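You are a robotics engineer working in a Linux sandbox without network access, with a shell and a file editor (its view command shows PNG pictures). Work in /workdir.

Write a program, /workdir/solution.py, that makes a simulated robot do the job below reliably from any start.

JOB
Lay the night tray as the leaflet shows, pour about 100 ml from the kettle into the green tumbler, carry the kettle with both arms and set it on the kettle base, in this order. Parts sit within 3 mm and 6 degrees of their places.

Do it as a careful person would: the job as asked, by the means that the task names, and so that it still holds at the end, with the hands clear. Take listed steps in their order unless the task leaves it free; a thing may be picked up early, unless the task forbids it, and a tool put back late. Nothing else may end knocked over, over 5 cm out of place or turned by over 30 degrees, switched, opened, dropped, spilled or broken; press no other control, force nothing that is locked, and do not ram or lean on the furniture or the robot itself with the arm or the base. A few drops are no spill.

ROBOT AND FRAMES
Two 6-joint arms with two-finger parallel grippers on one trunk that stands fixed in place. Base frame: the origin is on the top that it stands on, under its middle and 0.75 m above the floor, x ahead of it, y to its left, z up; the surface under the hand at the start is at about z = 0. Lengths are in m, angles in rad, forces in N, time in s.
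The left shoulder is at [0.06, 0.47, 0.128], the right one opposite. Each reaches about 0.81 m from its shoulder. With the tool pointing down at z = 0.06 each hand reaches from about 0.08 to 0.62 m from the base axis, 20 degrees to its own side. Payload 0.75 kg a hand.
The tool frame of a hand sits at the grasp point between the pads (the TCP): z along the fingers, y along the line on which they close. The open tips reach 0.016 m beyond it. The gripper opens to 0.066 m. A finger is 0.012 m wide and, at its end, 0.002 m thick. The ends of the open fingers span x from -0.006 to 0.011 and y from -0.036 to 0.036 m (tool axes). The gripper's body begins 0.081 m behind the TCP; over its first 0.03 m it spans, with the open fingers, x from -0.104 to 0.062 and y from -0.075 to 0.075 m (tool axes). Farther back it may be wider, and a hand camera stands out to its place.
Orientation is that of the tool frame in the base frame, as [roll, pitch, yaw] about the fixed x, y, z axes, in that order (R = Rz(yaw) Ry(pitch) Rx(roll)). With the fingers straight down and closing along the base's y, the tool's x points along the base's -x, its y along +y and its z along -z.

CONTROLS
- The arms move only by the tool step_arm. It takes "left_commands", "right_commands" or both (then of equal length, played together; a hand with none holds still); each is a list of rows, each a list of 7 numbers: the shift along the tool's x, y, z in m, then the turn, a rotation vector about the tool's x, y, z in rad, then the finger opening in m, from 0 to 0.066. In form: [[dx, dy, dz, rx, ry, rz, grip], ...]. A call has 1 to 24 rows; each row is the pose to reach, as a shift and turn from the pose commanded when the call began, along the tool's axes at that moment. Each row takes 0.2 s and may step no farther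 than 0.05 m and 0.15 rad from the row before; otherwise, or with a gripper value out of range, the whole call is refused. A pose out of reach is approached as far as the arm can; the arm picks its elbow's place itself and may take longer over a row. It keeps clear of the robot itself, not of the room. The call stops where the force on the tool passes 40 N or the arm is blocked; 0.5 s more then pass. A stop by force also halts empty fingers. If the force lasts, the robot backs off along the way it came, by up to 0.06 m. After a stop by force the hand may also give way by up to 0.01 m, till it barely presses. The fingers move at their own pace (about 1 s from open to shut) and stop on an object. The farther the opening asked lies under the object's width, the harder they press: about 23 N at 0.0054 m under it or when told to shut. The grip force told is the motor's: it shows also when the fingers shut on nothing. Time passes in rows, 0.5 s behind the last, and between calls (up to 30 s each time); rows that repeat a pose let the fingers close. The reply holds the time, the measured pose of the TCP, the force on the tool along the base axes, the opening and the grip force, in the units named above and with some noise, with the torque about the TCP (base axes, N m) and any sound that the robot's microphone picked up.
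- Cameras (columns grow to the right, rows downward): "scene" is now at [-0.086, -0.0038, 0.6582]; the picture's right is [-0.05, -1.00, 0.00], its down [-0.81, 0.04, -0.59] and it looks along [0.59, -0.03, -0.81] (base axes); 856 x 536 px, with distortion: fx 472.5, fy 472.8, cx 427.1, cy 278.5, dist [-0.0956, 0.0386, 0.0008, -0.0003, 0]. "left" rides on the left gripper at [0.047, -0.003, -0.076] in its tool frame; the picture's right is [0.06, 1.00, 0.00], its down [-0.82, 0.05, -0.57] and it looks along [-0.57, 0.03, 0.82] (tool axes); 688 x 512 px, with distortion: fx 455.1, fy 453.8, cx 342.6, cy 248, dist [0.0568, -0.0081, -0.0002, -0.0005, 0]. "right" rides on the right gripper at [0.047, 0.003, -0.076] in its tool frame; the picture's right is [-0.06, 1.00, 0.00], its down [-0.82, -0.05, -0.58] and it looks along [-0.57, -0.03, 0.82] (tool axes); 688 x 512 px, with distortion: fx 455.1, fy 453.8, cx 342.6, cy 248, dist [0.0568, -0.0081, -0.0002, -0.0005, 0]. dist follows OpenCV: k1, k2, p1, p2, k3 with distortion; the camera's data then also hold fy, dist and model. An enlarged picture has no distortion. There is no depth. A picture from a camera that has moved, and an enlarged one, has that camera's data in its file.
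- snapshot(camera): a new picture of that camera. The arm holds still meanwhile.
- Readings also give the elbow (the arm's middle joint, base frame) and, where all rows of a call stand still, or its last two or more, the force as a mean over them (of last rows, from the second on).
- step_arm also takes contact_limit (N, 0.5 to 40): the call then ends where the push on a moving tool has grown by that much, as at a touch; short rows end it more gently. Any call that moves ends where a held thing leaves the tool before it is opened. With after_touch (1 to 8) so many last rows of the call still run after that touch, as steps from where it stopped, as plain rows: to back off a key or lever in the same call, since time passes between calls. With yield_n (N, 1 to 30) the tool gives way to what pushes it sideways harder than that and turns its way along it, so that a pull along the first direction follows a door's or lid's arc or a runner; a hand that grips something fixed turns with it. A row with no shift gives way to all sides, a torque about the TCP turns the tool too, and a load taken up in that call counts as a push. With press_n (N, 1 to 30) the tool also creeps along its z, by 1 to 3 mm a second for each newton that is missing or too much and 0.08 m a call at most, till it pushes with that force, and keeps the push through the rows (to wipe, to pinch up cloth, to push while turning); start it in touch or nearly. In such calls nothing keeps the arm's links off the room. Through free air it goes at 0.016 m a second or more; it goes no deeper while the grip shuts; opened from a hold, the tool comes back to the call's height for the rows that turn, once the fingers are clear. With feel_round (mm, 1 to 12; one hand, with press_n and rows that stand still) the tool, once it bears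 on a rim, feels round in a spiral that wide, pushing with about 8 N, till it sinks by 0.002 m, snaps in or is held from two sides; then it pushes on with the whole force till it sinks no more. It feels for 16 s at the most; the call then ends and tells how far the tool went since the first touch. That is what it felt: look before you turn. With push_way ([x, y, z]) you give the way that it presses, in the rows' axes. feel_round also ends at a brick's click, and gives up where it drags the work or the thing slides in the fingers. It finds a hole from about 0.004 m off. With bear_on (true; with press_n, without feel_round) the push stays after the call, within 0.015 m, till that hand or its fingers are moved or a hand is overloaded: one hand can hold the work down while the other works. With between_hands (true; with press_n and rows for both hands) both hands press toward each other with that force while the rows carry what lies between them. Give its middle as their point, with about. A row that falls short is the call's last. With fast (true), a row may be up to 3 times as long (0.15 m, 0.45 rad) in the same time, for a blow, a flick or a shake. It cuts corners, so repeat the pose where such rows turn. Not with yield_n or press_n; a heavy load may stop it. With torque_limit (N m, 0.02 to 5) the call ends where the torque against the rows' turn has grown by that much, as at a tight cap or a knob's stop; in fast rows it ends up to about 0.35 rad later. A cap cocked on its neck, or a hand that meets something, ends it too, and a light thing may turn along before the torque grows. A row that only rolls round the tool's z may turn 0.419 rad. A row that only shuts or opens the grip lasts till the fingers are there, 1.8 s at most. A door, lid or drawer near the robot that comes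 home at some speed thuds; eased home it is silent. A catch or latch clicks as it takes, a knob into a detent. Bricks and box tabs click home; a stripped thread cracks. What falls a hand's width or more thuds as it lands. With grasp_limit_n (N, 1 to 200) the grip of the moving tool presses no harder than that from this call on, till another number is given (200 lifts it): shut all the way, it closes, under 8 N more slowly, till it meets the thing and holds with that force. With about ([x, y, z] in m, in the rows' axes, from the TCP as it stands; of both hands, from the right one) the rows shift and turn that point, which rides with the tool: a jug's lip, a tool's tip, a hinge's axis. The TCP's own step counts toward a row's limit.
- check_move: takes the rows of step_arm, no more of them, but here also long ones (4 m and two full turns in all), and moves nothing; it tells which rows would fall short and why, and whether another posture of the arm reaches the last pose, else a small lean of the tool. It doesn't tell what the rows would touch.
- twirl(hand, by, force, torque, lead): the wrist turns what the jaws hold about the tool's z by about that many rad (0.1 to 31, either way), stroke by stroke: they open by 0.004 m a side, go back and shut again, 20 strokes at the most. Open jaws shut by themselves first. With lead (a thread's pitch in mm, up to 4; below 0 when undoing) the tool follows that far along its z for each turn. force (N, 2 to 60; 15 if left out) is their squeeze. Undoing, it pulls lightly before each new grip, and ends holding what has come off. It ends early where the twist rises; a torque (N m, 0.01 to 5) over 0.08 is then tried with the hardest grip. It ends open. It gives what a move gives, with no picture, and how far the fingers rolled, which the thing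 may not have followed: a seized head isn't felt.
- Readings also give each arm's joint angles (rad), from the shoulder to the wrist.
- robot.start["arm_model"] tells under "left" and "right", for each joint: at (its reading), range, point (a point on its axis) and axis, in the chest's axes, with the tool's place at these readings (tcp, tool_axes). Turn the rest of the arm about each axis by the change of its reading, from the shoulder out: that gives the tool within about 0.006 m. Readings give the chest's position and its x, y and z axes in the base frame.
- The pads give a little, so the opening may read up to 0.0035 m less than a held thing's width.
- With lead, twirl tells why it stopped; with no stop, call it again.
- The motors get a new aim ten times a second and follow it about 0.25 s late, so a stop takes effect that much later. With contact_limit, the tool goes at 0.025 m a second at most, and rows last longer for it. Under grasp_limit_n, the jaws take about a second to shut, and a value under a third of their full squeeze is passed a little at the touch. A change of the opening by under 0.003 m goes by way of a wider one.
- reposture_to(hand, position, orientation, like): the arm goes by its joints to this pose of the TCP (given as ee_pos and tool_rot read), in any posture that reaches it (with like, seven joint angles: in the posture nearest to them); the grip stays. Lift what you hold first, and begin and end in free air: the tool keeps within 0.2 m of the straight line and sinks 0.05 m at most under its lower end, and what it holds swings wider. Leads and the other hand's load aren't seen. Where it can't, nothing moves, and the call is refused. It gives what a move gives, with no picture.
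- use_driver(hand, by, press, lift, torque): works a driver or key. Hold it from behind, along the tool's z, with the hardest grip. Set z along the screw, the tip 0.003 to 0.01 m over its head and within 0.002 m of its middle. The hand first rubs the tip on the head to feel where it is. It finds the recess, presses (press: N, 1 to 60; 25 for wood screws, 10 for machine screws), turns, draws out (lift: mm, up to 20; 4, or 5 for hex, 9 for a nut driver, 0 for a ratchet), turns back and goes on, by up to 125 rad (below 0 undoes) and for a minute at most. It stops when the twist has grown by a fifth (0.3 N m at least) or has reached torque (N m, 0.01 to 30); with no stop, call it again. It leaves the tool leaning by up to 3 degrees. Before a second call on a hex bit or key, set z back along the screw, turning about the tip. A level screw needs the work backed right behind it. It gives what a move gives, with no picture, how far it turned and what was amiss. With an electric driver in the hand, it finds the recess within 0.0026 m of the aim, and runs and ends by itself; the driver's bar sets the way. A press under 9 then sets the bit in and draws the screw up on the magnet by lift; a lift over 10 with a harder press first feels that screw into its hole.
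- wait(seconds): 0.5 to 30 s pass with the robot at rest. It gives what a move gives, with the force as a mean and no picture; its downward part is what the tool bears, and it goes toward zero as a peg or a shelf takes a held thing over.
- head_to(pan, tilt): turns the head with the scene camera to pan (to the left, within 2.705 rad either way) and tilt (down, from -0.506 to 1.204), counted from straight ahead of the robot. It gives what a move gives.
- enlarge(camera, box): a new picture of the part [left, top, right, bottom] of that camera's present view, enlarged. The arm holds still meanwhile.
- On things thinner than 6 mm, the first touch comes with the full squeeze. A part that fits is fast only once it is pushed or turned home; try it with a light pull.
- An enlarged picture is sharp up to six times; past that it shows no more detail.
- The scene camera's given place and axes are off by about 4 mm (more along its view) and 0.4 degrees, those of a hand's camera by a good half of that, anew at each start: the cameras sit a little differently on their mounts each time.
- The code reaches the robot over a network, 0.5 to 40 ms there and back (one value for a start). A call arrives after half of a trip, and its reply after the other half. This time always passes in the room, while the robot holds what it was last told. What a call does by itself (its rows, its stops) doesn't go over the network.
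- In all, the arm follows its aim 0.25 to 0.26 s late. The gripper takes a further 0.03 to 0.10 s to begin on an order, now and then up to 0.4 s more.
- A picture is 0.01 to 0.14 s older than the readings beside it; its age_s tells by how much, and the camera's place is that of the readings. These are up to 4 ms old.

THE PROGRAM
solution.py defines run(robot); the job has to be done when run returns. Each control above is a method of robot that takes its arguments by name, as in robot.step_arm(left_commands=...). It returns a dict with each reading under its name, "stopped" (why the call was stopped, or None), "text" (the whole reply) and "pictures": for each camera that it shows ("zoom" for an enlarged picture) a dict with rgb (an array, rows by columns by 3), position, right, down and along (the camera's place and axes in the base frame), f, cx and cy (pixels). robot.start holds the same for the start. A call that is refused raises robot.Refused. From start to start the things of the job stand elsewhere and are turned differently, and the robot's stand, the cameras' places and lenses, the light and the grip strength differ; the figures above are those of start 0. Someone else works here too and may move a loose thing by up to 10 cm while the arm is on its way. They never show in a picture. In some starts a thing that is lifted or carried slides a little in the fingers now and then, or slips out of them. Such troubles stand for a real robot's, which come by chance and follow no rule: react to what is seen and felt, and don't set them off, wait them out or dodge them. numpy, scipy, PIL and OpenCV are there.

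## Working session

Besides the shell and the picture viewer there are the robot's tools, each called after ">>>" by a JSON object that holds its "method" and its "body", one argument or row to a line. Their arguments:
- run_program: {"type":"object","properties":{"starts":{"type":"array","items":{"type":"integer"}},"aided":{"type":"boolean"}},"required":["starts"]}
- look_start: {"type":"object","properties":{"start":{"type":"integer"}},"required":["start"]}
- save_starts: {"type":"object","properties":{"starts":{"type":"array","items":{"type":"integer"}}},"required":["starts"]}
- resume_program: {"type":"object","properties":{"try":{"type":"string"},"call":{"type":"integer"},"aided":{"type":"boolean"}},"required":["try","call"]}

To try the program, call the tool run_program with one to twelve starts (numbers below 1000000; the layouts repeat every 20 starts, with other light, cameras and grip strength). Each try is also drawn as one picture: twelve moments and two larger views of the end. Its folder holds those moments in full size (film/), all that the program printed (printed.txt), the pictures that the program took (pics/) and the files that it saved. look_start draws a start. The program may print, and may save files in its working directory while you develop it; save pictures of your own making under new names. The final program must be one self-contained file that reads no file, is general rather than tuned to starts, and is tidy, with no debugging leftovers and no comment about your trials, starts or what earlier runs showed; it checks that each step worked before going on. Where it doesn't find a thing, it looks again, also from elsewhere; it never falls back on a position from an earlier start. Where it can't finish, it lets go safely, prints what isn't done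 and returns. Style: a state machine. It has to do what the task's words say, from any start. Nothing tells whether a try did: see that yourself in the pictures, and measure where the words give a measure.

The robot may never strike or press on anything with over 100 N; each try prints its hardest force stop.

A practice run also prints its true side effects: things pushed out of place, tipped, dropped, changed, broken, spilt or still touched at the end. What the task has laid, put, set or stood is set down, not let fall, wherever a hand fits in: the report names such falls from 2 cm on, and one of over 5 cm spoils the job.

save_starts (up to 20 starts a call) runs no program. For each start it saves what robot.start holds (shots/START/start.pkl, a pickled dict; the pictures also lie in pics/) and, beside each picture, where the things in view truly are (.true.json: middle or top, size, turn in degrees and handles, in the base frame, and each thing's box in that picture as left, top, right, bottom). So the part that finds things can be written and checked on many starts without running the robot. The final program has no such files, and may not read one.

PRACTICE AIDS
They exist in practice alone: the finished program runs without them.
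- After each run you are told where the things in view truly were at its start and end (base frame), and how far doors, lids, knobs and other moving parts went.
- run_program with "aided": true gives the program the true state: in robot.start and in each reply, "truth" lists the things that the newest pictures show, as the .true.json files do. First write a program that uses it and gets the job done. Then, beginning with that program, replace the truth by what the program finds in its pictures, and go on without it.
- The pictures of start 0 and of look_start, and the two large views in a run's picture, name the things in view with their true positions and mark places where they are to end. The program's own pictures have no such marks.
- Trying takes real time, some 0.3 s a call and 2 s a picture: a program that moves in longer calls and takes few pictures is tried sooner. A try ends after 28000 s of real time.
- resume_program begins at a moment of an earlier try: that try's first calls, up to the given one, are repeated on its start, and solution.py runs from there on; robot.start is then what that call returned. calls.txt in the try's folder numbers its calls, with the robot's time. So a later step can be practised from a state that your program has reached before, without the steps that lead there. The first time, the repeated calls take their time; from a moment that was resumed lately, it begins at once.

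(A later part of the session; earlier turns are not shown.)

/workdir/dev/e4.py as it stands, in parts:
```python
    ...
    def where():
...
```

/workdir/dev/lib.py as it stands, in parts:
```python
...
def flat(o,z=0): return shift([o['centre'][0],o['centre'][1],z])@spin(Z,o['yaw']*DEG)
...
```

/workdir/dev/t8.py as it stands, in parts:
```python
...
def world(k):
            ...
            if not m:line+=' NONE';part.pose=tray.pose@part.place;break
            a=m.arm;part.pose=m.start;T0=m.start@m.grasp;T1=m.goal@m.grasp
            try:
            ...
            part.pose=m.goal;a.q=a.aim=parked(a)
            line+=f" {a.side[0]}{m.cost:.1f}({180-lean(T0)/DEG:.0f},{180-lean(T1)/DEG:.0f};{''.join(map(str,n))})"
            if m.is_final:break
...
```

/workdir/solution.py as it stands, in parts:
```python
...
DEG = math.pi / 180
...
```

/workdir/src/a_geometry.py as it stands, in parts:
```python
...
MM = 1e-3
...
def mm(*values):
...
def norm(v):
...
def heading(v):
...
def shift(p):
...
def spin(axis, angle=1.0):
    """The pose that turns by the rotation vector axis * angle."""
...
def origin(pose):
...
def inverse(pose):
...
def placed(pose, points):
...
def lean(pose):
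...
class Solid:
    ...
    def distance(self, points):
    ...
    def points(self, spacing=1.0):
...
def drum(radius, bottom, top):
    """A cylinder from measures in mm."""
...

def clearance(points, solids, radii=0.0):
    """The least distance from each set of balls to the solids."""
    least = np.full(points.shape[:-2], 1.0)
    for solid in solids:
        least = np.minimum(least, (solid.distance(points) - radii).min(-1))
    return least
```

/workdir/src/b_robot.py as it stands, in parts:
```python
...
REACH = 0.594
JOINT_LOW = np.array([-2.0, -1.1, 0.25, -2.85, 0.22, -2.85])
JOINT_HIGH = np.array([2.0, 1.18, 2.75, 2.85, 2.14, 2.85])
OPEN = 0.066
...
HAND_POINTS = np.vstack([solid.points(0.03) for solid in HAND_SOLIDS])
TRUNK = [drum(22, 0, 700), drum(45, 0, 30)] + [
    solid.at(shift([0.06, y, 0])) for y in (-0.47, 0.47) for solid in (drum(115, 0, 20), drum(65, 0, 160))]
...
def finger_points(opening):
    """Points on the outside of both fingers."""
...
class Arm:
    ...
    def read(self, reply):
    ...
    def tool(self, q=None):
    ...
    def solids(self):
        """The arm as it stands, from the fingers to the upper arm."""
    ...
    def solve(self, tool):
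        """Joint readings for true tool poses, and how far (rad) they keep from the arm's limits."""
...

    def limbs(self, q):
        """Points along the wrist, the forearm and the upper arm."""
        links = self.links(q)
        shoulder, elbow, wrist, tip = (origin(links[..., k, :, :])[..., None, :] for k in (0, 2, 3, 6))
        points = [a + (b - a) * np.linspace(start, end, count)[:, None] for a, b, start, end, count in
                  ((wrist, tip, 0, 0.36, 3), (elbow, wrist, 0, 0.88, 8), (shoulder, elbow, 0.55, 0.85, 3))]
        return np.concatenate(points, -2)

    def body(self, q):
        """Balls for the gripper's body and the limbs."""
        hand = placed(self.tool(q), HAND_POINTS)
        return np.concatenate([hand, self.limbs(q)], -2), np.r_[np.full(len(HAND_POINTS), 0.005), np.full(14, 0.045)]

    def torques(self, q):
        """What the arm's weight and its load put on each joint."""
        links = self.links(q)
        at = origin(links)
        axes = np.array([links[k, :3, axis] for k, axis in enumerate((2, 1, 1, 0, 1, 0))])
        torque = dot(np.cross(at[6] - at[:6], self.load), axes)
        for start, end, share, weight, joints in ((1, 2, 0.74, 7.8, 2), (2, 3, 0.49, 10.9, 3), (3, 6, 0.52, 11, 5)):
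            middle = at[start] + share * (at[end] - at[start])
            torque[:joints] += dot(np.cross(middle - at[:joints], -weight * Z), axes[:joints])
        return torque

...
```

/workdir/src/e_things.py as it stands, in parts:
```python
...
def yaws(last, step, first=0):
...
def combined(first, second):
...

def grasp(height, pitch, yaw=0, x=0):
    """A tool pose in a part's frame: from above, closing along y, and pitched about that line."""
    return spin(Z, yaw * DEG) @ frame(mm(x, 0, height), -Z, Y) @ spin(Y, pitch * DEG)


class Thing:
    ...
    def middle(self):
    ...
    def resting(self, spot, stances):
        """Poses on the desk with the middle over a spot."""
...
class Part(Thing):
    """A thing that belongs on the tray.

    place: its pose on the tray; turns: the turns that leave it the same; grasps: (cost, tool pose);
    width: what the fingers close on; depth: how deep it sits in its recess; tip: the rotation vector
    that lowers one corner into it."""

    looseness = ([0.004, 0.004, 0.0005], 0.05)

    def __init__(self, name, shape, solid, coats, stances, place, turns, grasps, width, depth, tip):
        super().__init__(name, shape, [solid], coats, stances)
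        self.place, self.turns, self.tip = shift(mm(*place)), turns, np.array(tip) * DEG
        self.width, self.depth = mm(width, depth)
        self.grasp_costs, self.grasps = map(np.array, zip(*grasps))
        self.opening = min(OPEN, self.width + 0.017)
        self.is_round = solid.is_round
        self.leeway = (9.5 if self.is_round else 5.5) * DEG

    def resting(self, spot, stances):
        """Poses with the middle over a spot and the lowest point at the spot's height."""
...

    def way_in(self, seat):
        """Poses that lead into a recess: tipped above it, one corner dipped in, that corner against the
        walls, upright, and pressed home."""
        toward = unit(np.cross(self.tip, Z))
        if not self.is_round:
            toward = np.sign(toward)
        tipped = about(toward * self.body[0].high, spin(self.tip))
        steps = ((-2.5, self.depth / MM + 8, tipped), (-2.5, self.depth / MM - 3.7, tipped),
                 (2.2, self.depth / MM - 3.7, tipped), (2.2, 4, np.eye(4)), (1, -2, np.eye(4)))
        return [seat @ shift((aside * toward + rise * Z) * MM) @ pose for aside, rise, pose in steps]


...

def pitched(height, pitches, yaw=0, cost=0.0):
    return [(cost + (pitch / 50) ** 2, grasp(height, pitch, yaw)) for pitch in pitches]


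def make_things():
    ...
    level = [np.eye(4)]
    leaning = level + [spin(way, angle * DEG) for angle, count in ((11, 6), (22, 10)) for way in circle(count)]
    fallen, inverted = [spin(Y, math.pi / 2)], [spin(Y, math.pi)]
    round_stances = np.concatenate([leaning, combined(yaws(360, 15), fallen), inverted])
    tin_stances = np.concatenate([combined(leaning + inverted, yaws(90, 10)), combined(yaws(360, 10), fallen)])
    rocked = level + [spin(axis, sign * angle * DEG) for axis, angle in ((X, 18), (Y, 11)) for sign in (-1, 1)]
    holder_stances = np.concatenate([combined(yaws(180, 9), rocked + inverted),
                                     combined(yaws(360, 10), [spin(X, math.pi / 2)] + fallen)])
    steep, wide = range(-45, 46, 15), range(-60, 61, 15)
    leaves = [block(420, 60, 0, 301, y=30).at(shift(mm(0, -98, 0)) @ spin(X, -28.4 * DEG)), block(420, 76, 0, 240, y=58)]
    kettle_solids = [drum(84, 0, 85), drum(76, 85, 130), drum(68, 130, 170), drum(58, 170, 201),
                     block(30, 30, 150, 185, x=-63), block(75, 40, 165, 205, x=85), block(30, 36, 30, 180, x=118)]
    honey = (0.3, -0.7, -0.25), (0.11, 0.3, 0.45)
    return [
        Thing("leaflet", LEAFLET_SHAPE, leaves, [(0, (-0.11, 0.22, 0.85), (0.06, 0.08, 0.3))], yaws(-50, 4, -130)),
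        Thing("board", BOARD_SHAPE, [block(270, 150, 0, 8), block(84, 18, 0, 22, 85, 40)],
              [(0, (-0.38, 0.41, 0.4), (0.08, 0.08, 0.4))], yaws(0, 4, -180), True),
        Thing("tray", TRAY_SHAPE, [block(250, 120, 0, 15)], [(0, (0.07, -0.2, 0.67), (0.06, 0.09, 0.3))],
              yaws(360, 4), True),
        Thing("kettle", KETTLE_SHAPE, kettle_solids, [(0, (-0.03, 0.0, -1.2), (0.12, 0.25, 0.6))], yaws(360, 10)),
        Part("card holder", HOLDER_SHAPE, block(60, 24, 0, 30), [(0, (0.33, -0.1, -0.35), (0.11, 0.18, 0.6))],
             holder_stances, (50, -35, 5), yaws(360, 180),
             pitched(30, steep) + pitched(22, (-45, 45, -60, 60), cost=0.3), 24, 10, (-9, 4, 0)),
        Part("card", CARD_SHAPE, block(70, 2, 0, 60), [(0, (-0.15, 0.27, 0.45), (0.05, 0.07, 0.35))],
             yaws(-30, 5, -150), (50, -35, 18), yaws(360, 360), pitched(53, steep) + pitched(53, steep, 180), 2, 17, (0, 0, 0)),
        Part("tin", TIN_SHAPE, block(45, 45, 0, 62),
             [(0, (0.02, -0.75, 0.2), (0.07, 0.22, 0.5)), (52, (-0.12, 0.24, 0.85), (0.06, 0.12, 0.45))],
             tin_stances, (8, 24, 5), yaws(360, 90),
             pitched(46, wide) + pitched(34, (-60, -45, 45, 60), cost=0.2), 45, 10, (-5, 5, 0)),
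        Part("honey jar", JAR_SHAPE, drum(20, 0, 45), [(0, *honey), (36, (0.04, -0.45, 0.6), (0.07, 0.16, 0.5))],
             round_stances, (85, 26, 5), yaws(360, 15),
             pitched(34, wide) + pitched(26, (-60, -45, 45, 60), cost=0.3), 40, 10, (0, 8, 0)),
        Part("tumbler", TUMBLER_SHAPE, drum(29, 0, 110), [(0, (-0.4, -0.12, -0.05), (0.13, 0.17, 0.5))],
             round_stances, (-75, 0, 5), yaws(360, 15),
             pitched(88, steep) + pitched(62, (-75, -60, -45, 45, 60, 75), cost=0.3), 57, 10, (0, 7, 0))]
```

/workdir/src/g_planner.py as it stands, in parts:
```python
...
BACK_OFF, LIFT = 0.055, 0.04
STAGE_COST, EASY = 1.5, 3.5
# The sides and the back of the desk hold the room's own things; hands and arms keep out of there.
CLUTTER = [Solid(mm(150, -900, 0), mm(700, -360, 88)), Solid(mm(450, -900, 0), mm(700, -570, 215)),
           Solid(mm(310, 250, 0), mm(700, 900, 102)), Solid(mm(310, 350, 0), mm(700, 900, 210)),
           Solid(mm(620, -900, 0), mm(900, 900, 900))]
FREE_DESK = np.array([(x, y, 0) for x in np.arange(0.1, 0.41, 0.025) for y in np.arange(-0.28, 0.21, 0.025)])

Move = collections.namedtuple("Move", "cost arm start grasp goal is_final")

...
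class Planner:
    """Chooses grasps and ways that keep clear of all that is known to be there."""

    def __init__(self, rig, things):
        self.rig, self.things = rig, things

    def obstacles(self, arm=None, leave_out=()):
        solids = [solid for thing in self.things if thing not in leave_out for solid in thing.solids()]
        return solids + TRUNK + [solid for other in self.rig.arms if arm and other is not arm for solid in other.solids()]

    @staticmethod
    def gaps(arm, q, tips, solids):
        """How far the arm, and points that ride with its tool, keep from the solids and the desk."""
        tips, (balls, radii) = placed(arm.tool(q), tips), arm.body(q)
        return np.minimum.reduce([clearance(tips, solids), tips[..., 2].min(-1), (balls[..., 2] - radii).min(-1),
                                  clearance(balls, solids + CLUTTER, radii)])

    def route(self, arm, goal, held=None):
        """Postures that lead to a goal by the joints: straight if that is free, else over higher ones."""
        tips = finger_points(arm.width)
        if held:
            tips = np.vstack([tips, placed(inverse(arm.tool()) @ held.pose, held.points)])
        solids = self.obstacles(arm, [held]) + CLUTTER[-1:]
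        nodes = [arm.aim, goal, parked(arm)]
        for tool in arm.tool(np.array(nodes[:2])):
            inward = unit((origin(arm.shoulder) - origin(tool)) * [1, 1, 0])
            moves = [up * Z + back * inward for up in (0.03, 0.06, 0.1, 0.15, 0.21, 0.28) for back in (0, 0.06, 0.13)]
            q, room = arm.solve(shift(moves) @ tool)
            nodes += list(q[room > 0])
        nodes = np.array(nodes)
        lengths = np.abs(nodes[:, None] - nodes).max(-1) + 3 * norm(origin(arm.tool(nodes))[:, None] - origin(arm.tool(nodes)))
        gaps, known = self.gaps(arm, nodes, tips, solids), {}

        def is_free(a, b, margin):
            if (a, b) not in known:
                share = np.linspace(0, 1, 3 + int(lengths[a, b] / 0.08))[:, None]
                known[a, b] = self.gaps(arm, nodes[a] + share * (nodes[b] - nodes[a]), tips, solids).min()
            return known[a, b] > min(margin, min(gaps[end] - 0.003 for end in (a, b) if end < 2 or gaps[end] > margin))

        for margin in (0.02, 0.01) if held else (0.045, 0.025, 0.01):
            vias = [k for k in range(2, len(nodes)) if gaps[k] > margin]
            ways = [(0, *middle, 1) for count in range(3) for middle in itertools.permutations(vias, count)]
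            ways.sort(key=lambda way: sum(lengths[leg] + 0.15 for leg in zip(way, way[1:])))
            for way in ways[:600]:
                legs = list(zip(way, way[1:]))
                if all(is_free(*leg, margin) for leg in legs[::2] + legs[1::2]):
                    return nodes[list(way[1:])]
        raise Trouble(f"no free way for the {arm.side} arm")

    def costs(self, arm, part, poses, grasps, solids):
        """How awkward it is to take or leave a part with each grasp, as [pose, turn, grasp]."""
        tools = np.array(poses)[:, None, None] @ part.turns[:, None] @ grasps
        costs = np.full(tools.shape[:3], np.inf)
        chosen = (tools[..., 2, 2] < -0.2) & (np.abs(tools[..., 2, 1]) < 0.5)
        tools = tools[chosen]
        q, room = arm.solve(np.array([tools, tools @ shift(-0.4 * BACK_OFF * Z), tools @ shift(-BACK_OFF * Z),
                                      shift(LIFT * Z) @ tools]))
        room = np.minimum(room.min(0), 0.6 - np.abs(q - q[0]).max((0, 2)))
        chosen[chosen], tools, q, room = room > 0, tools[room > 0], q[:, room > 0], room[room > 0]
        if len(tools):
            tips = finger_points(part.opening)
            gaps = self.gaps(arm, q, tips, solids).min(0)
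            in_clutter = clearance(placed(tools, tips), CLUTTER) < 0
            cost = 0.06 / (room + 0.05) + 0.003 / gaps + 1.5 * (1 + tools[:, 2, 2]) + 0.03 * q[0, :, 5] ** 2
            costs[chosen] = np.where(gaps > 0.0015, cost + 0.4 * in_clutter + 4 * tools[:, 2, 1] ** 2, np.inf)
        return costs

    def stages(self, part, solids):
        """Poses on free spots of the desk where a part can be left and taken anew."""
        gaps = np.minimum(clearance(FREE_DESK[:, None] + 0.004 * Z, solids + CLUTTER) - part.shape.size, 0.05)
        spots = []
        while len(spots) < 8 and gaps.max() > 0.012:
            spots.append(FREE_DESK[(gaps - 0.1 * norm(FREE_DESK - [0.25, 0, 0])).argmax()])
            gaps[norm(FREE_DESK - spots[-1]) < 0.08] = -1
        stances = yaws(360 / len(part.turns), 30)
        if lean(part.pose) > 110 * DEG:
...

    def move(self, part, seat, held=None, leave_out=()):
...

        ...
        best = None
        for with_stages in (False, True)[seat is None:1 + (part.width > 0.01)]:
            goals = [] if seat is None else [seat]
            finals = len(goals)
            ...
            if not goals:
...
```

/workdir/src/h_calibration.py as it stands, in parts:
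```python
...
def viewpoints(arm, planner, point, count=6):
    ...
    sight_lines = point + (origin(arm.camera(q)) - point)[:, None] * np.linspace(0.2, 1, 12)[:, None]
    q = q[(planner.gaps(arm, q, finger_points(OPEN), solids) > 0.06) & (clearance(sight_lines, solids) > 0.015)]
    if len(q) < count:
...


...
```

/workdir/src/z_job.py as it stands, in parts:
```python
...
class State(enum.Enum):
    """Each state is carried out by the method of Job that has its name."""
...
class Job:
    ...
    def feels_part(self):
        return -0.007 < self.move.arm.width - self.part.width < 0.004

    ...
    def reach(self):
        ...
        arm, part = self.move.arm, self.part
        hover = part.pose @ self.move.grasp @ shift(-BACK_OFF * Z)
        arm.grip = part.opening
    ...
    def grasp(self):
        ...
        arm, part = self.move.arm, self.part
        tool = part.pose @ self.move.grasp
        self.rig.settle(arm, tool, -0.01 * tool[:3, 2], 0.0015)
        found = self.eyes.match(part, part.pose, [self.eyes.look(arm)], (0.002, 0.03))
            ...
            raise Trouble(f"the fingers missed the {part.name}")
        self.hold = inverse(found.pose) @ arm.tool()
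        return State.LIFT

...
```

```bash
cd /workdir && cat > dev/t9.py <<'E'
from t8 import *
def why(k,idx,at_seat=False,top=4):
    rig,things=world(k);P=Planner(rig,things);tray=things[2];part=things[4+idx]
    for p in things[4:4+idx]:p.pose=tray.pose@p.place
    pose=tray.pose@part.place if at_seat else part.pose
    named=[(t.name,s) for t in things if t is not part for s in t.solids()]+[('trunk',s) for s in TRUNK];out=[]
    for a in rig.arms:
        tools=(pose@part.turns[:,None]@part.grasps).reshape(-1,4,4)
        for i,T in enumerate(tools):
            if T[2,2]>-.2 or abs(T[2,1])>.5:continue
            q,room=a.solve(np.array([T,T@shift(-.4*BACK_OFF*Z),T@shift(-BACK_OFF*Z),shift(LIFT*Z)@T]))
            tips=placed(a.tool(q),finger_points(part.opening));b,r=a.body(q)
            g=[(clearance(tips,[s]).min(),'tip-'+n) for n,s in named]+[(clearance(b,[s],r).min(),'body-'+n) for n,s in named+[(f'clut{j}',s) for j,s in enumerate(CLUTTER)]]+[(tips[...,2].min(),'tip-desk'),((b[...,2]-r).min(),'body-desk'),(room.min()/10,f'room{room.argmin()} q{q[room.argmin()].round(1)}'),(.06-np.abs(q-q[0]).max()/10,'jump')]
            g.sort();out.append((g[0][0],a.side,i%len(part.grasps),f'lean{180-lean(T)/DEG:.0f} hd{heading(T[:3,2])/DEG:.0f}',[(round(x*1e3,1),n) for x,n in g[:2]]))
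    out.sort(key=lambda o:-o[0]);print('==',k,part.name,(part.middle()*1e3).round(),at_seat)
    for o in out[:top]:print('  ',*o[1:])
if __name__=='__main__':
    np.set_printoptions(legacy='1.25')
    for a in sys.argv[1:]:why(*map(int,a.split(',')))
E
python dev/t9.py 0,3 1,4 8,0 10,0 11,1,1 11,4 17,3 19,2 17,0 2,0
```

```text
== 0 honey jar [559. 103.  23.] False
   left 0 lean60 hd30 [(-0.4, 'body-tumbler'), (2.0, 'body-kettle')]
   left 10 lean45 hd30 [(-0.5, 'body-kettle'), (8.3, 'tip-desk')]
   left 1 lean45 hd30 [(-0.5, 'body-kettle'), (10.1, 'room3 q[-0.9  1.   0.7  0.8  1.4 -1.5]')]
   left 11 lean45 hd30 [(-2.8, 'body-kettle'), (5.3, 'body-desk')]
== 1 tumbler [104. -54.  28.] False
   right 12 lean15 hd20 [(5.2, 'body-trunk'), (7.3, 'tip-desk')]
   right 7 lean24 hd54 [(0.5, 'tip-desk'), (10.9, 'body-trunk')]
   right 12 lean24 hd54 [(-0.6, 'tip-desk'), (17.7, 'body-trunk')]
   right 7 lean15 hd20 [(-2.1, 'body-trunk'), (8.5, 'tip-desk')]
== 8 card holder [ 364. -391.   15.] False
   right 2 lean15 hd18 [(-4.0, 'body-clut0'), (12.1, 'tip-desk')]
   right 3 lean1 hd-68 [(-8.4, 'body-leaflet'), (13.7, 'body-clut0')]
   right 4 lean15 hd18 [(-15.5, 'room3 q[ 0.2 -0.1  2.3  0.   0.7  3. ]'), (0.4, 'body-clut0')]
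   right 3 lean1 hd-68 [(-20.5, 'room0 q[ 0.3  0.1  2.2 -0.   0.9  3.1]'), (13.6, 'body-clut0')]
== 10 card holder [ 321. -291.   18.] False
   right 1 lean37 hd-88 [(-4.9, 'body-tin'), (-3.4, 'body-leaflet')]
   right 5 lean37 hd-88 [(-8.6, 'body-tin'), (-5.1, 'tip-tin')]
   right 4 lean27 hd-109 [(-11.5, 'body-leaflet'), (3.6, 'tip-tin')]
   right 2 lean27 hd-109 [(-15.1, 'body-leaflet'), (7.2, 'tip-leaflet')]
== 11 card [ 307. -321.   38.] 1
   left 13 lean45 hd-5 [(21.9, 'tip-card holder'), (35.4, 'body-tray')]
   left 12 lean30 hd-5 [(20.1, 'tip-card holder'), (40.1, 'tip-tray')]
   left 3 lean0 hd68 [(20.0, 'tip-card holder'), (38.3, 'body-kettle')]
   left 10 lean0 hd68 [(20.0, 'tip-card holder'), (40.0, 'tip-tray')]
== 11 tumbler [ 434. -134.   30.] False
   right 7 lean17 hd-147 [(-28.8, 'body-leaflet'), (-19.0, 'tip-leaflet')]
   right 12 lean17 hd-147 [(-31.9, 'body-leaflet'), (-19.9, 'tip-leaflet')]
   right 7 lean18 hd164 [(-33.9, 'body-leaflet'), (-29.7, 'tip-leaflet')]
   right 12 lean18 hd164 [(-34.7, 'body-leaflet'), (-29.5, 'tip-leaflet')]
== 17 honey jar [378. -59.  21.] False
   right 12 lean32 hd176 [(-24.1, 'room2 q[ 0.7  1.2  0.2  0.5  2.1 -2.2]'), (-23.5, 'body-leaflet')]
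   right 8 lean32 hd176 [(-29.9, 'room2 q[ 0.7  1.2  0.2  0.5  2.1 -2.2]'), (-27.3, 'body-leaflet')]
   right 12 lean36 hd154 [(-30.1, 'body-leaflet'), (-25.0, 'body-leaflet')]
   right 8 lean36 hd154 [(-33.1, 'body-leaflet'), (-33.0, 'body-leaflet')]
== 19 tin [ 387. -107.   23.] False
   right 9 lean29 hd-136 [(-30.8, 'room2 q[0.8 1.2 0.2 0.  2.3 0.1]'), (-15.8, 'body-leaflet')]
   right 12 lean29 hd-136 [(-30.8, 'room2 q[ 0.8  1.2  0.2  0.   2.3 -3.1]'), (-15.7, 'body-leaflet')]
   right 0 lean29 hd-136 [(-42.6, 'room2 q[0.8 1.2 0.2 0.  2.3 0.1]'), (-14.6, 'tip-honey jar')]
   right 8 lean29 hd-136 [(-42.6, 'room2 q[ 0.8  1.2  0.2  0.   2.3 -3.1]'), (-14.2, 'tip-honey jar')]
== 17 card holder [ 387. -259.   15.] False
   right 3 lean0 hd-127 [(1.8, 'body-leaflet'), (8.4, 'tip-leaflet')]
   right 3 lean0 hd-127 [(1.7, 'body-leaflet'), (8.5, 'tip-leaflet')]
   right 2 lean15 hd90 [(-2.8, 'body-leaflet'), (7.3, 'tip-leaflet')]
   right 2 lean15 hd-91 [(-3.3, 'body-leaflet'), (7.0, 'tip-leaflet')]
== 2 card holder [ 292. -220.   23.] False
   right 6 lean45 hd8 [(8.7, 'body-tumbler'), (10.2, 'body-tin')]
   right 8 lean45 hd8 [(5.9, 'body-tin'), (8.0, 'tip-board')]
   right 0 lean45 hd8 [(3.3, 'body-tumbler'), (12.5, 'tip-board')]
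   right 7 lean45 hd8 [(3.3, 'body-tumbler'), (4.5, 'tip-board')]
```

```bash
cd /workdir && python - <<'E'
s=open('src/a_geometry.py').read()
a=s.index('def clearance')
s=s[:a]+'''def clearance(points, solids, radius=0.0, most=0.1):
    """The least distance from each set of balls to the solids, as far as it is under the most."""
    sets = points.reshape((-1,) + points.shape[-2:])
    middles = sets.mean(1)
    spans = norm(sets - middles[:, None]).max(1)
    least = np.full(len(sets), most + radius)
    for solid in solids:
        near = solid.distance(middles) - spans < least
        least[near] = np.minimum(least[near], solid.distance(sets[near]).min(1))
    return least.reshape(points.shape[:-2]) - radius

'''
open('src/a_geometry.py','w').write(s)

s=open('src/b_robot.py').read()
a=s.index('    def body(self');b=s.index('    def torques')
s=s[:a]+s[b:]
s=s.replace("-2.85, 0.22, -2.85]","-2.85, 0.22, -3.0]").replace("2.85, 2.14, 2.85]","2.85, 2.14, 3.0]")
s=s.replace('''    def limbs(self, q):
        """Points along the wrist, the forearm and the upper arm."""
        links = self.links(q)
''','''    def gaps(self, q, tips, solids, keep_out=()):
        """How far the arm, and points that ride with its tool, keep from the solids and the desk.

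        Only those points may enter what the arm has to keep out of."""
        links = self.links(q)
''').replace('''        points = [a + (b - a)''','''        limbs = [a + (b - a)''').replace('''                  ((wrist, tip, 0, 0.36, 3)''','''                 ((wrist, tip, 0, 0.36, 3)''').replace('''        return np.concatenate(points, -2)
''','''        tool, avoided = links[..., 6, :, :], [*solids, *keep_out]
        return np.minimum.reduce([
            np.minimum(clearance(points, others, radius), points[..., 2].min(-1) - radius) for points, others, radius in
            ((placed(tool, tips), solids, 0.0), (placed(tool, HAND_POINTS), avoided, 0.005),
             (np.concatenate(limbs, -2), avoided, 0.045))])
''')
open('src/b_robot.py','w').write(s)

s=open('src/e_things.py').read()
s=s.replace('''grasps: (cost, tool pose);
    width: what the fingers close on; depth: how deep it sits in its recess; tip: the rotation vector
    that lowers one corner into it."""''','''grasps: (cost, tool pose);
    depth: how deep it sits in its recess; tip: the rotation vector that lowers one corner into it."""''')
s=s.replace("turns, grasps, width, depth, tip):","turns, grasps, depth, tip):").replace("        self.width, self.depth = mm(width, depth)\n","        self.depth = depth * MM\n")
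s=s.replace("        self.opening = min(OPEN, self.width + 0.017)\n","")
s=s.replace('''    def way_in(self''','''    def width(self, grasp):
        """What the fingers close on."""
        return norm(2 * self.body[0].high[:2] * grasp[..., :2, 1])

    def opening(self, grasp):
        return np.minimum(self.width(grasp) + 0.017, OPEN)

    def way_in(self''')
s=s.replace('''def pitched(height, pitches, yaw=0, cost=0.0):
    return [(cost + (pitch / 50) ** 2, grasp(height, pitch, yaw)) for pitch in pitches]
''','''def pitched(height, pitches, cost=0.0, yaw=0):
    """Grasps at one height, pitched either way."""
    return [(cost, grasp(height, pitch, yaw)) for pitch in sorted({*pitches, *-np.array(pitches)})]
''')
s=s.replace("    steep, wide = range(-45, 46, 15), range(-60, 61, 15)\n","    steep, flat = range(0, 61, 10), range(45, 151, 15)\n")
s=s.replace("pitched(30, steep) + pitched(22, (-45, 45, -60, 60), cost=0.3), 24, 10","pitched(30, steep[:5]) + pitched(20, flat, 0.3) + pitched(17, flat, 1.0, 90), 10")
s=s.replace("pitched(53, steep) + pitched(53, steep, 180), 2, 17","pitched(53, steep) + pitched(53, steep, 0.0, 180), 17")
s=s.replace("pitched(46, wide) + pitched(34, (-60, -45, 45, 60), cost=0.2), 45, 10","pitched(46, steep) + pitched(34, flat, 0.2), 10")
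s=s.replace("pitched(34, wide) + pitched(26, (-60, -45, 45, 60), cost=0.3), 40, 10","pitched(34, steep) + pitched(25, flat, 0.3), 10")
s=s.replace("pitched(88, steep) + pitched(62, (-75, -60, -45, 45, 60, 75), cost=0.3), 57, 10","pitched(88, steep[:5]) + pitched(62, flat, 0.3) + pitched(28, flat[3:], 0.6), 10")
s=s.replace("drum(29, 0, 110)","drum(28.5, 0, 110)")
s=s.replace("def grasp(height, pitch, yaw=0, x=0):","def grasp(height, pitch, yaw):").replace("mm(x, 0, height)","mm(0, 0, height)")
open('src/e_things.py','w').write(s)

s=open('src/g_planner.py').read()
a=s.index('    @staticmethod\n    def gaps');b=s.index('    def route')
s=s[:a]+s[b:]
s=s.replace("self.gaps(arm, nodes, tips, solids)","arm.gaps(nodes, tips, solids, CLUTTER)").replace("self.gaps(arm, nodes[a] + share * (nodes[b] - nodes[a]), tips, solids)","arm.gaps(nodes[a] + share * (nodes[b] - nodes[a]), tips, solids, CLUTTER)")
s=s.replace("mm(700, -360, 88)","mm(700, -360, 81)").replace("STAGE_COST, EASY = 1.5, 3.5","STAGE_COST, EASY = 1.5, 3.0\nROLLS = np.array([0, -12, 12, -24, 24]) * DEG  # a part that is pinched this much askew rights itself")
s=s.replace('"cost arm start grasp goal is_final"','"cost arm start grasp roll goal is_final"')
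a=s.index('    def costs(')
s=s[:a]+'''    @staticmethod
    def costs(arm, part, poses, grasps, solids, rolls=(0.0,)):
        """How awkward it is to take or leave a part with each grasp, as [pose or roll, turn, grasp]."""
        tools = np.array(poses)[:, None, None] @ part.turns[:, None] @ grasps @ spin(X, rolls)[:, None, None]
        costs = np.full(tools.shape[:3], np.inf)
        chosen = (tools[..., 2, 2] < -0.2) & (np.abs(tools[..., 2, 1]) < (0.45 if len(poses) == 1 else 0.1))
        tools = tools[chosen]
        q, room = arm.solve(np.array([tools, tools @ shift(-0.4 * BACK_OFF * Z), tools @ shift(-BACK_OFF * Z),
                                      shift(LIFT * Z) @ tools]))
        room = np.minimum(room.min(0), 0.6 - np.abs(q - q[0]).max((0, 2)))
        chosen[chosen], tools, q, room = room > 0, tools[room > 0], q[:, room > 0], room[room > 0]
        if len(tools):
            tips = np.array([finger_points(opening) for opening in part.opening(grasps)])[chosen.nonzero()[2]]
            gaps = arm.gaps(q, tips, solids, CLUTTER).min(0)
            cost = (0.06 / (room + 0.05) + 0.004 / gaps + 2.5 * (1 + tools[:, 2, 2]) + 4 * tools[:, 2, 1] ** 2
                    + 0.03 * q[0, :, 5] ** 2 + 0.4 * (clearance(placed(tools, tips), CLUTTER) < 0))
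            costs[chosen] = np.where(gaps > 0.0015, cost, np.inf)
        return costs

    @staticmethod
    def stages(part, solids):
        """Poses on free spots of the desk where a part can be left and taken anew."""
        gaps = np.minimum(clearance(FREE_DESK[:, None] + 0.004 * Z, solids + CLUTTER) - part.shape.size, 0.05)
        spots = []
        while len(spots) < 8 and gaps.max() > 0.012:
            spots.append(FREE_DESK[(gaps - 0.1 * norm(FREE_DESK - [0.25, 0, 0])).argmax()])
            gaps[norm(FREE_DESK - spots[-1]) < 0.08] = -1
        stances = yaws(360 / len(part.turns), 30)
        if lean(part.pose) > 45 * DEG:
            stances = np.concatenate([stances, combined(yaws(360, 45), [spin(X, math.pi / 2)])])
        return [pose for spot in spots for pose in part.resting(spot, stances)]

    def move(self, part, seat, held=None, leave_out=()):
        """The next move toward a part's seat (with no seat: out of the way), or None.

        held is (arm, grasp) once the part is in a hand."""
        solids = {arm: self.obstacles(arm, [part, *leave_out]) for arm in self.rig.arms}
        seats = [] if seat is None else [seat]
        move = self.best_move(part, seats, [], held, solids)
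        if (not move or move.cost > EASY) and part.can_stand:
            move = self.best_move(part, seats, self.stages(part, self.obstacles(None, [part])), held, solids)
        return move

    def best_move(self, part, seats, stages, held, solids):
        goals, best = seats + stages, None
        if not goals:
            return None
        tables = {arm: self.costs(arm, part, goals, part.grasps, solids[arm]) for arm in self.rig.arms}
        table = np.hstack([costs.min(1) + part.grasp_costs / 2 for costs in tables.values()])
        to_come = np.r_[np.zeros(len(seats)), np.full(len(stages), np.inf if seats else 0.0)]
        for _ in range(2):
            to_come = np.minimum(to_come, STAGE_COST + (table + (table + to_come[:, None]).min(0)).min(1))
        for arm in held[:1] if held else self.rig.arms:
            if held:
                grasps, taking, to_come = held[1][None], np.zeros((1, 1, 1)), np.minimum(to_come, 50)
                leaving = self.costs(arm, part, goals, grasps, solids[arm])
            else:
                grasps, leaving, rolls = part.grasps, tables[arm], ROLLS if part.can_stand else ROLLS[:1]
                taking = self.costs(arm, part, [part.pose], grasps, solids[arm], rolls)
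                taking += part.grasp_costs + 14 * rolls[:, None, None] ** 2
            total = taking.min((0, 1)) + leaving + to_come[:, None, None]
            goal, turn, chosen = np.unravel_index(total.argmin(), total.shape)
            roll, first_turn = np.unravel_index(taking[..., chosen].argmin(), taking.shape[:2])
            if total.min() < (best.cost if best else np.inf):
                best = Move(total.min(), arm, part.pose @ part.turns[first_turn], grasps[chosen], spin(X, ROLLS[roll]),
                            goals[goal] @ part.turns[turn], goal < len(seats))
        return best
'''
open('src/g_planner.py','w').write(s)
s=open('src/e_things.py').read()
s=s.replace("        self.is_round = solid.is_round\n","        self.is_round, self.can_stand = solid.is_round, solid.high[1] > 0.005\n")
open('src/e_things.py','w').write(s)
s=open('src/h_calibration.py').read()
s=s.replace("planner.gaps(arm, q, finger_points(OPEN), solids)","arm.gaps(q, finger_points(OPEN), solids)")
open('src/h_calibration.py','w').write(s)
s=open('src/z_job.py').read()
s=s.replace("part.pose @ self.move.grasp @ shift(-BACK_OFF * Z)","part.pose @ self.move.grasp @ self.move.roll @ shift(-BACK_OFF * Z)").replace("tool = part.pose @ self.move.grasp\n","tool = part.pose @ self.move.grasp @ self.move.roll\n")
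s=s.replace("part.opening\n","part.opening(self.move.grasp)\n").replace("part.opening)","part.opening(self.move.grasp))").replace("self.part.width <","self.part.width(self.move.grasp) <")
s=s.replace("        self.hold = inverse(found.pose) @ arm.tool()\n        return State.LIFT","        self.hold = self.move.grasp @ shift(origin(inverse(found.pose @ self.move.grasp) @ arm.tool()) * [1, 0, 1])\n        return State.LIFT")
open('src/z_job.py','w').write(s)
s=open('dev/t8.py').read()
s=s.replace("T0=m.start@m.grasp;","T0=m.start@m.grasp@m.roll;").replace("part.width","part.width(m.grasp)").replace("part.opening","part.opening(m.grasp)").replace("({180-lean(T0)/DEG:.0f},","({180-lean(T0)/DEG:.0f}{'R' if m.roll[1,1]<.999 else ''},").replace("{180-lean(T1)/DEG:.0f};","{180-lean(T1)/DEG:.0f}{'L' if lean(m.goal)>1 else ''};")
open('dev/t8.py','w').write(s)
E
python dev/t8.py
```

```text
0 v6 v6 |card l2.2(20,20;311) |card r1.1(20,20;121) |tin l0.6(0,0;131) |hone l5.7(31R,20;211) |tumb l0.7(10,10;121) 4
1 v6 v6 |card r1.6(1,0;121) |card r0.8(10,10;121) |tin l1.6(30,30;121) |hone r1.2(10,10;111) |tumb r5.4(6,0L;221) l2.4(50,40;121) 4
2 v6 v6 |card r2.8(12R,0;131) |card r0.7(0,0;131) |tin r1.4(15,20;121) |hone r1.1(0,0;222) |tumb l1.2(30,30;121) 4
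3 v6 v6 |card r2.1(0,0;131) |card r0.7(0,0;131) |tin r1.1(10,10;121) |hone r1.2(14,0;122) |tumb l1.2(30,30;121) 5
4 v6 v6 |card r2.3(20,20;111) |card r1.2(20,20;111) |tin r3.0(10,20;121) l0.6(0,0;131) |hone l1.0(1,0;131) |tumb l0.6(10,10;121) 5
5 v6 v6 |card r1.5(0,0;111) |card r1.1(0,0;111) |tin r1.2(0,0;121) |hone r1.1(0,0;111) |tumb r0.8(20,20;131) 4
6 v6 v6 |card r2.6(10,10;221) |card r0.8(10,10;111) |tin l1.1(20,20;131) |hone r1.2(10,10;111) |tumb l0.5(0,0;121) 3
7 v6 v6 |card r2.7(10,10;111) |card r1.1(20,20;111) |tin l1.5(20,20;111) |hone r1.4(10,20;111) |tumb l0.5(3,10;121) 3
8 v6 v6 |card r2.6(10,10;121) |card r0.8(9,10;121) |tin r2.8(0,0;121) l0.6(0,0;131) |hone r1.2(10,10;111) |tumb l3.4(52R,40;221) 5
9 v6 v6 |card r2.3(20,20;121) |card r1.1(20,20;121) |tin l1.1(10,10;221) |hone l1.0(0,0;131) |tumb l0.5(10,10;121) 3
10 v6 v6 |card r3.8(15R,10;121) |card r0.7(0,0;111) |tin r0.9(0,0;121) |hone r1.2(10,10;111) |tumb r1.2(30,30;131) 2
11 v6 v6 |card l2.6(15R,0;122) |card NONE |tin l1.5(30,30;121) |hone l2.9(30,30;121) |tumb r5.8(7,0L;211) l2.3(50,40;121) 3
12 v6 v6 |card r2.0(10,10;131) |card r0.7(0,0;111) |tin r1.4(19,20;111) |hone r1.2(10,10;111) |tumb l0.5(0,0;121) 3
13 v6 v6 |card r1.6(9,0;211) |card r0.7(0,0;111) |tin l0.6(0,0;131) |hone r1.2(0,0;111) |tumb r5.4(4,0L;111) r2.5(50,40;121) 4
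14 v6 v6 |card r2.7(10,10;131) |card r1.1(20,20;111) |tin l0.7(0,0;121) |hone l1.4(0,0;121X) |tumb l0.7(10,10;121) 3
15 v6 v6 |card r1.5(0,0;121) |card r0.7(0,0;121) |tin r1.2(6,20;111) |hone r1.1(0,0;232) |tumb l1.1(20,20;121) 3
16 v6 v6 |card r1.5(0,0;111) |card r1.1(0,0;121) |tin r0.9(14,10;121) |hone r1.1(0,0;111) |tumb r0.6(10,10;121) 2
17 v6 v6 |card r5.5(23R,20;121) |card r1.1(20,20;111) |tin l0.9(10,10;131) |hone r7.8(3,0L;111) r3.4(40,50;221) |tumb l0.4(0,0;121) 8
18 v6 v6 |card r2.2(20,20;211) |card r1.1(20,20;121) |tin l1.0(10,10;111) |hone l1.0(0,0;121) |tumb l0.9(20,20;121) 4
19 v6 v6 |card r2.1(0,0;121) |card r0.8(10,10;131) |tin NONE |hone r1.3(0,0;121) |tumb l0.8(20,20;121) 4
```

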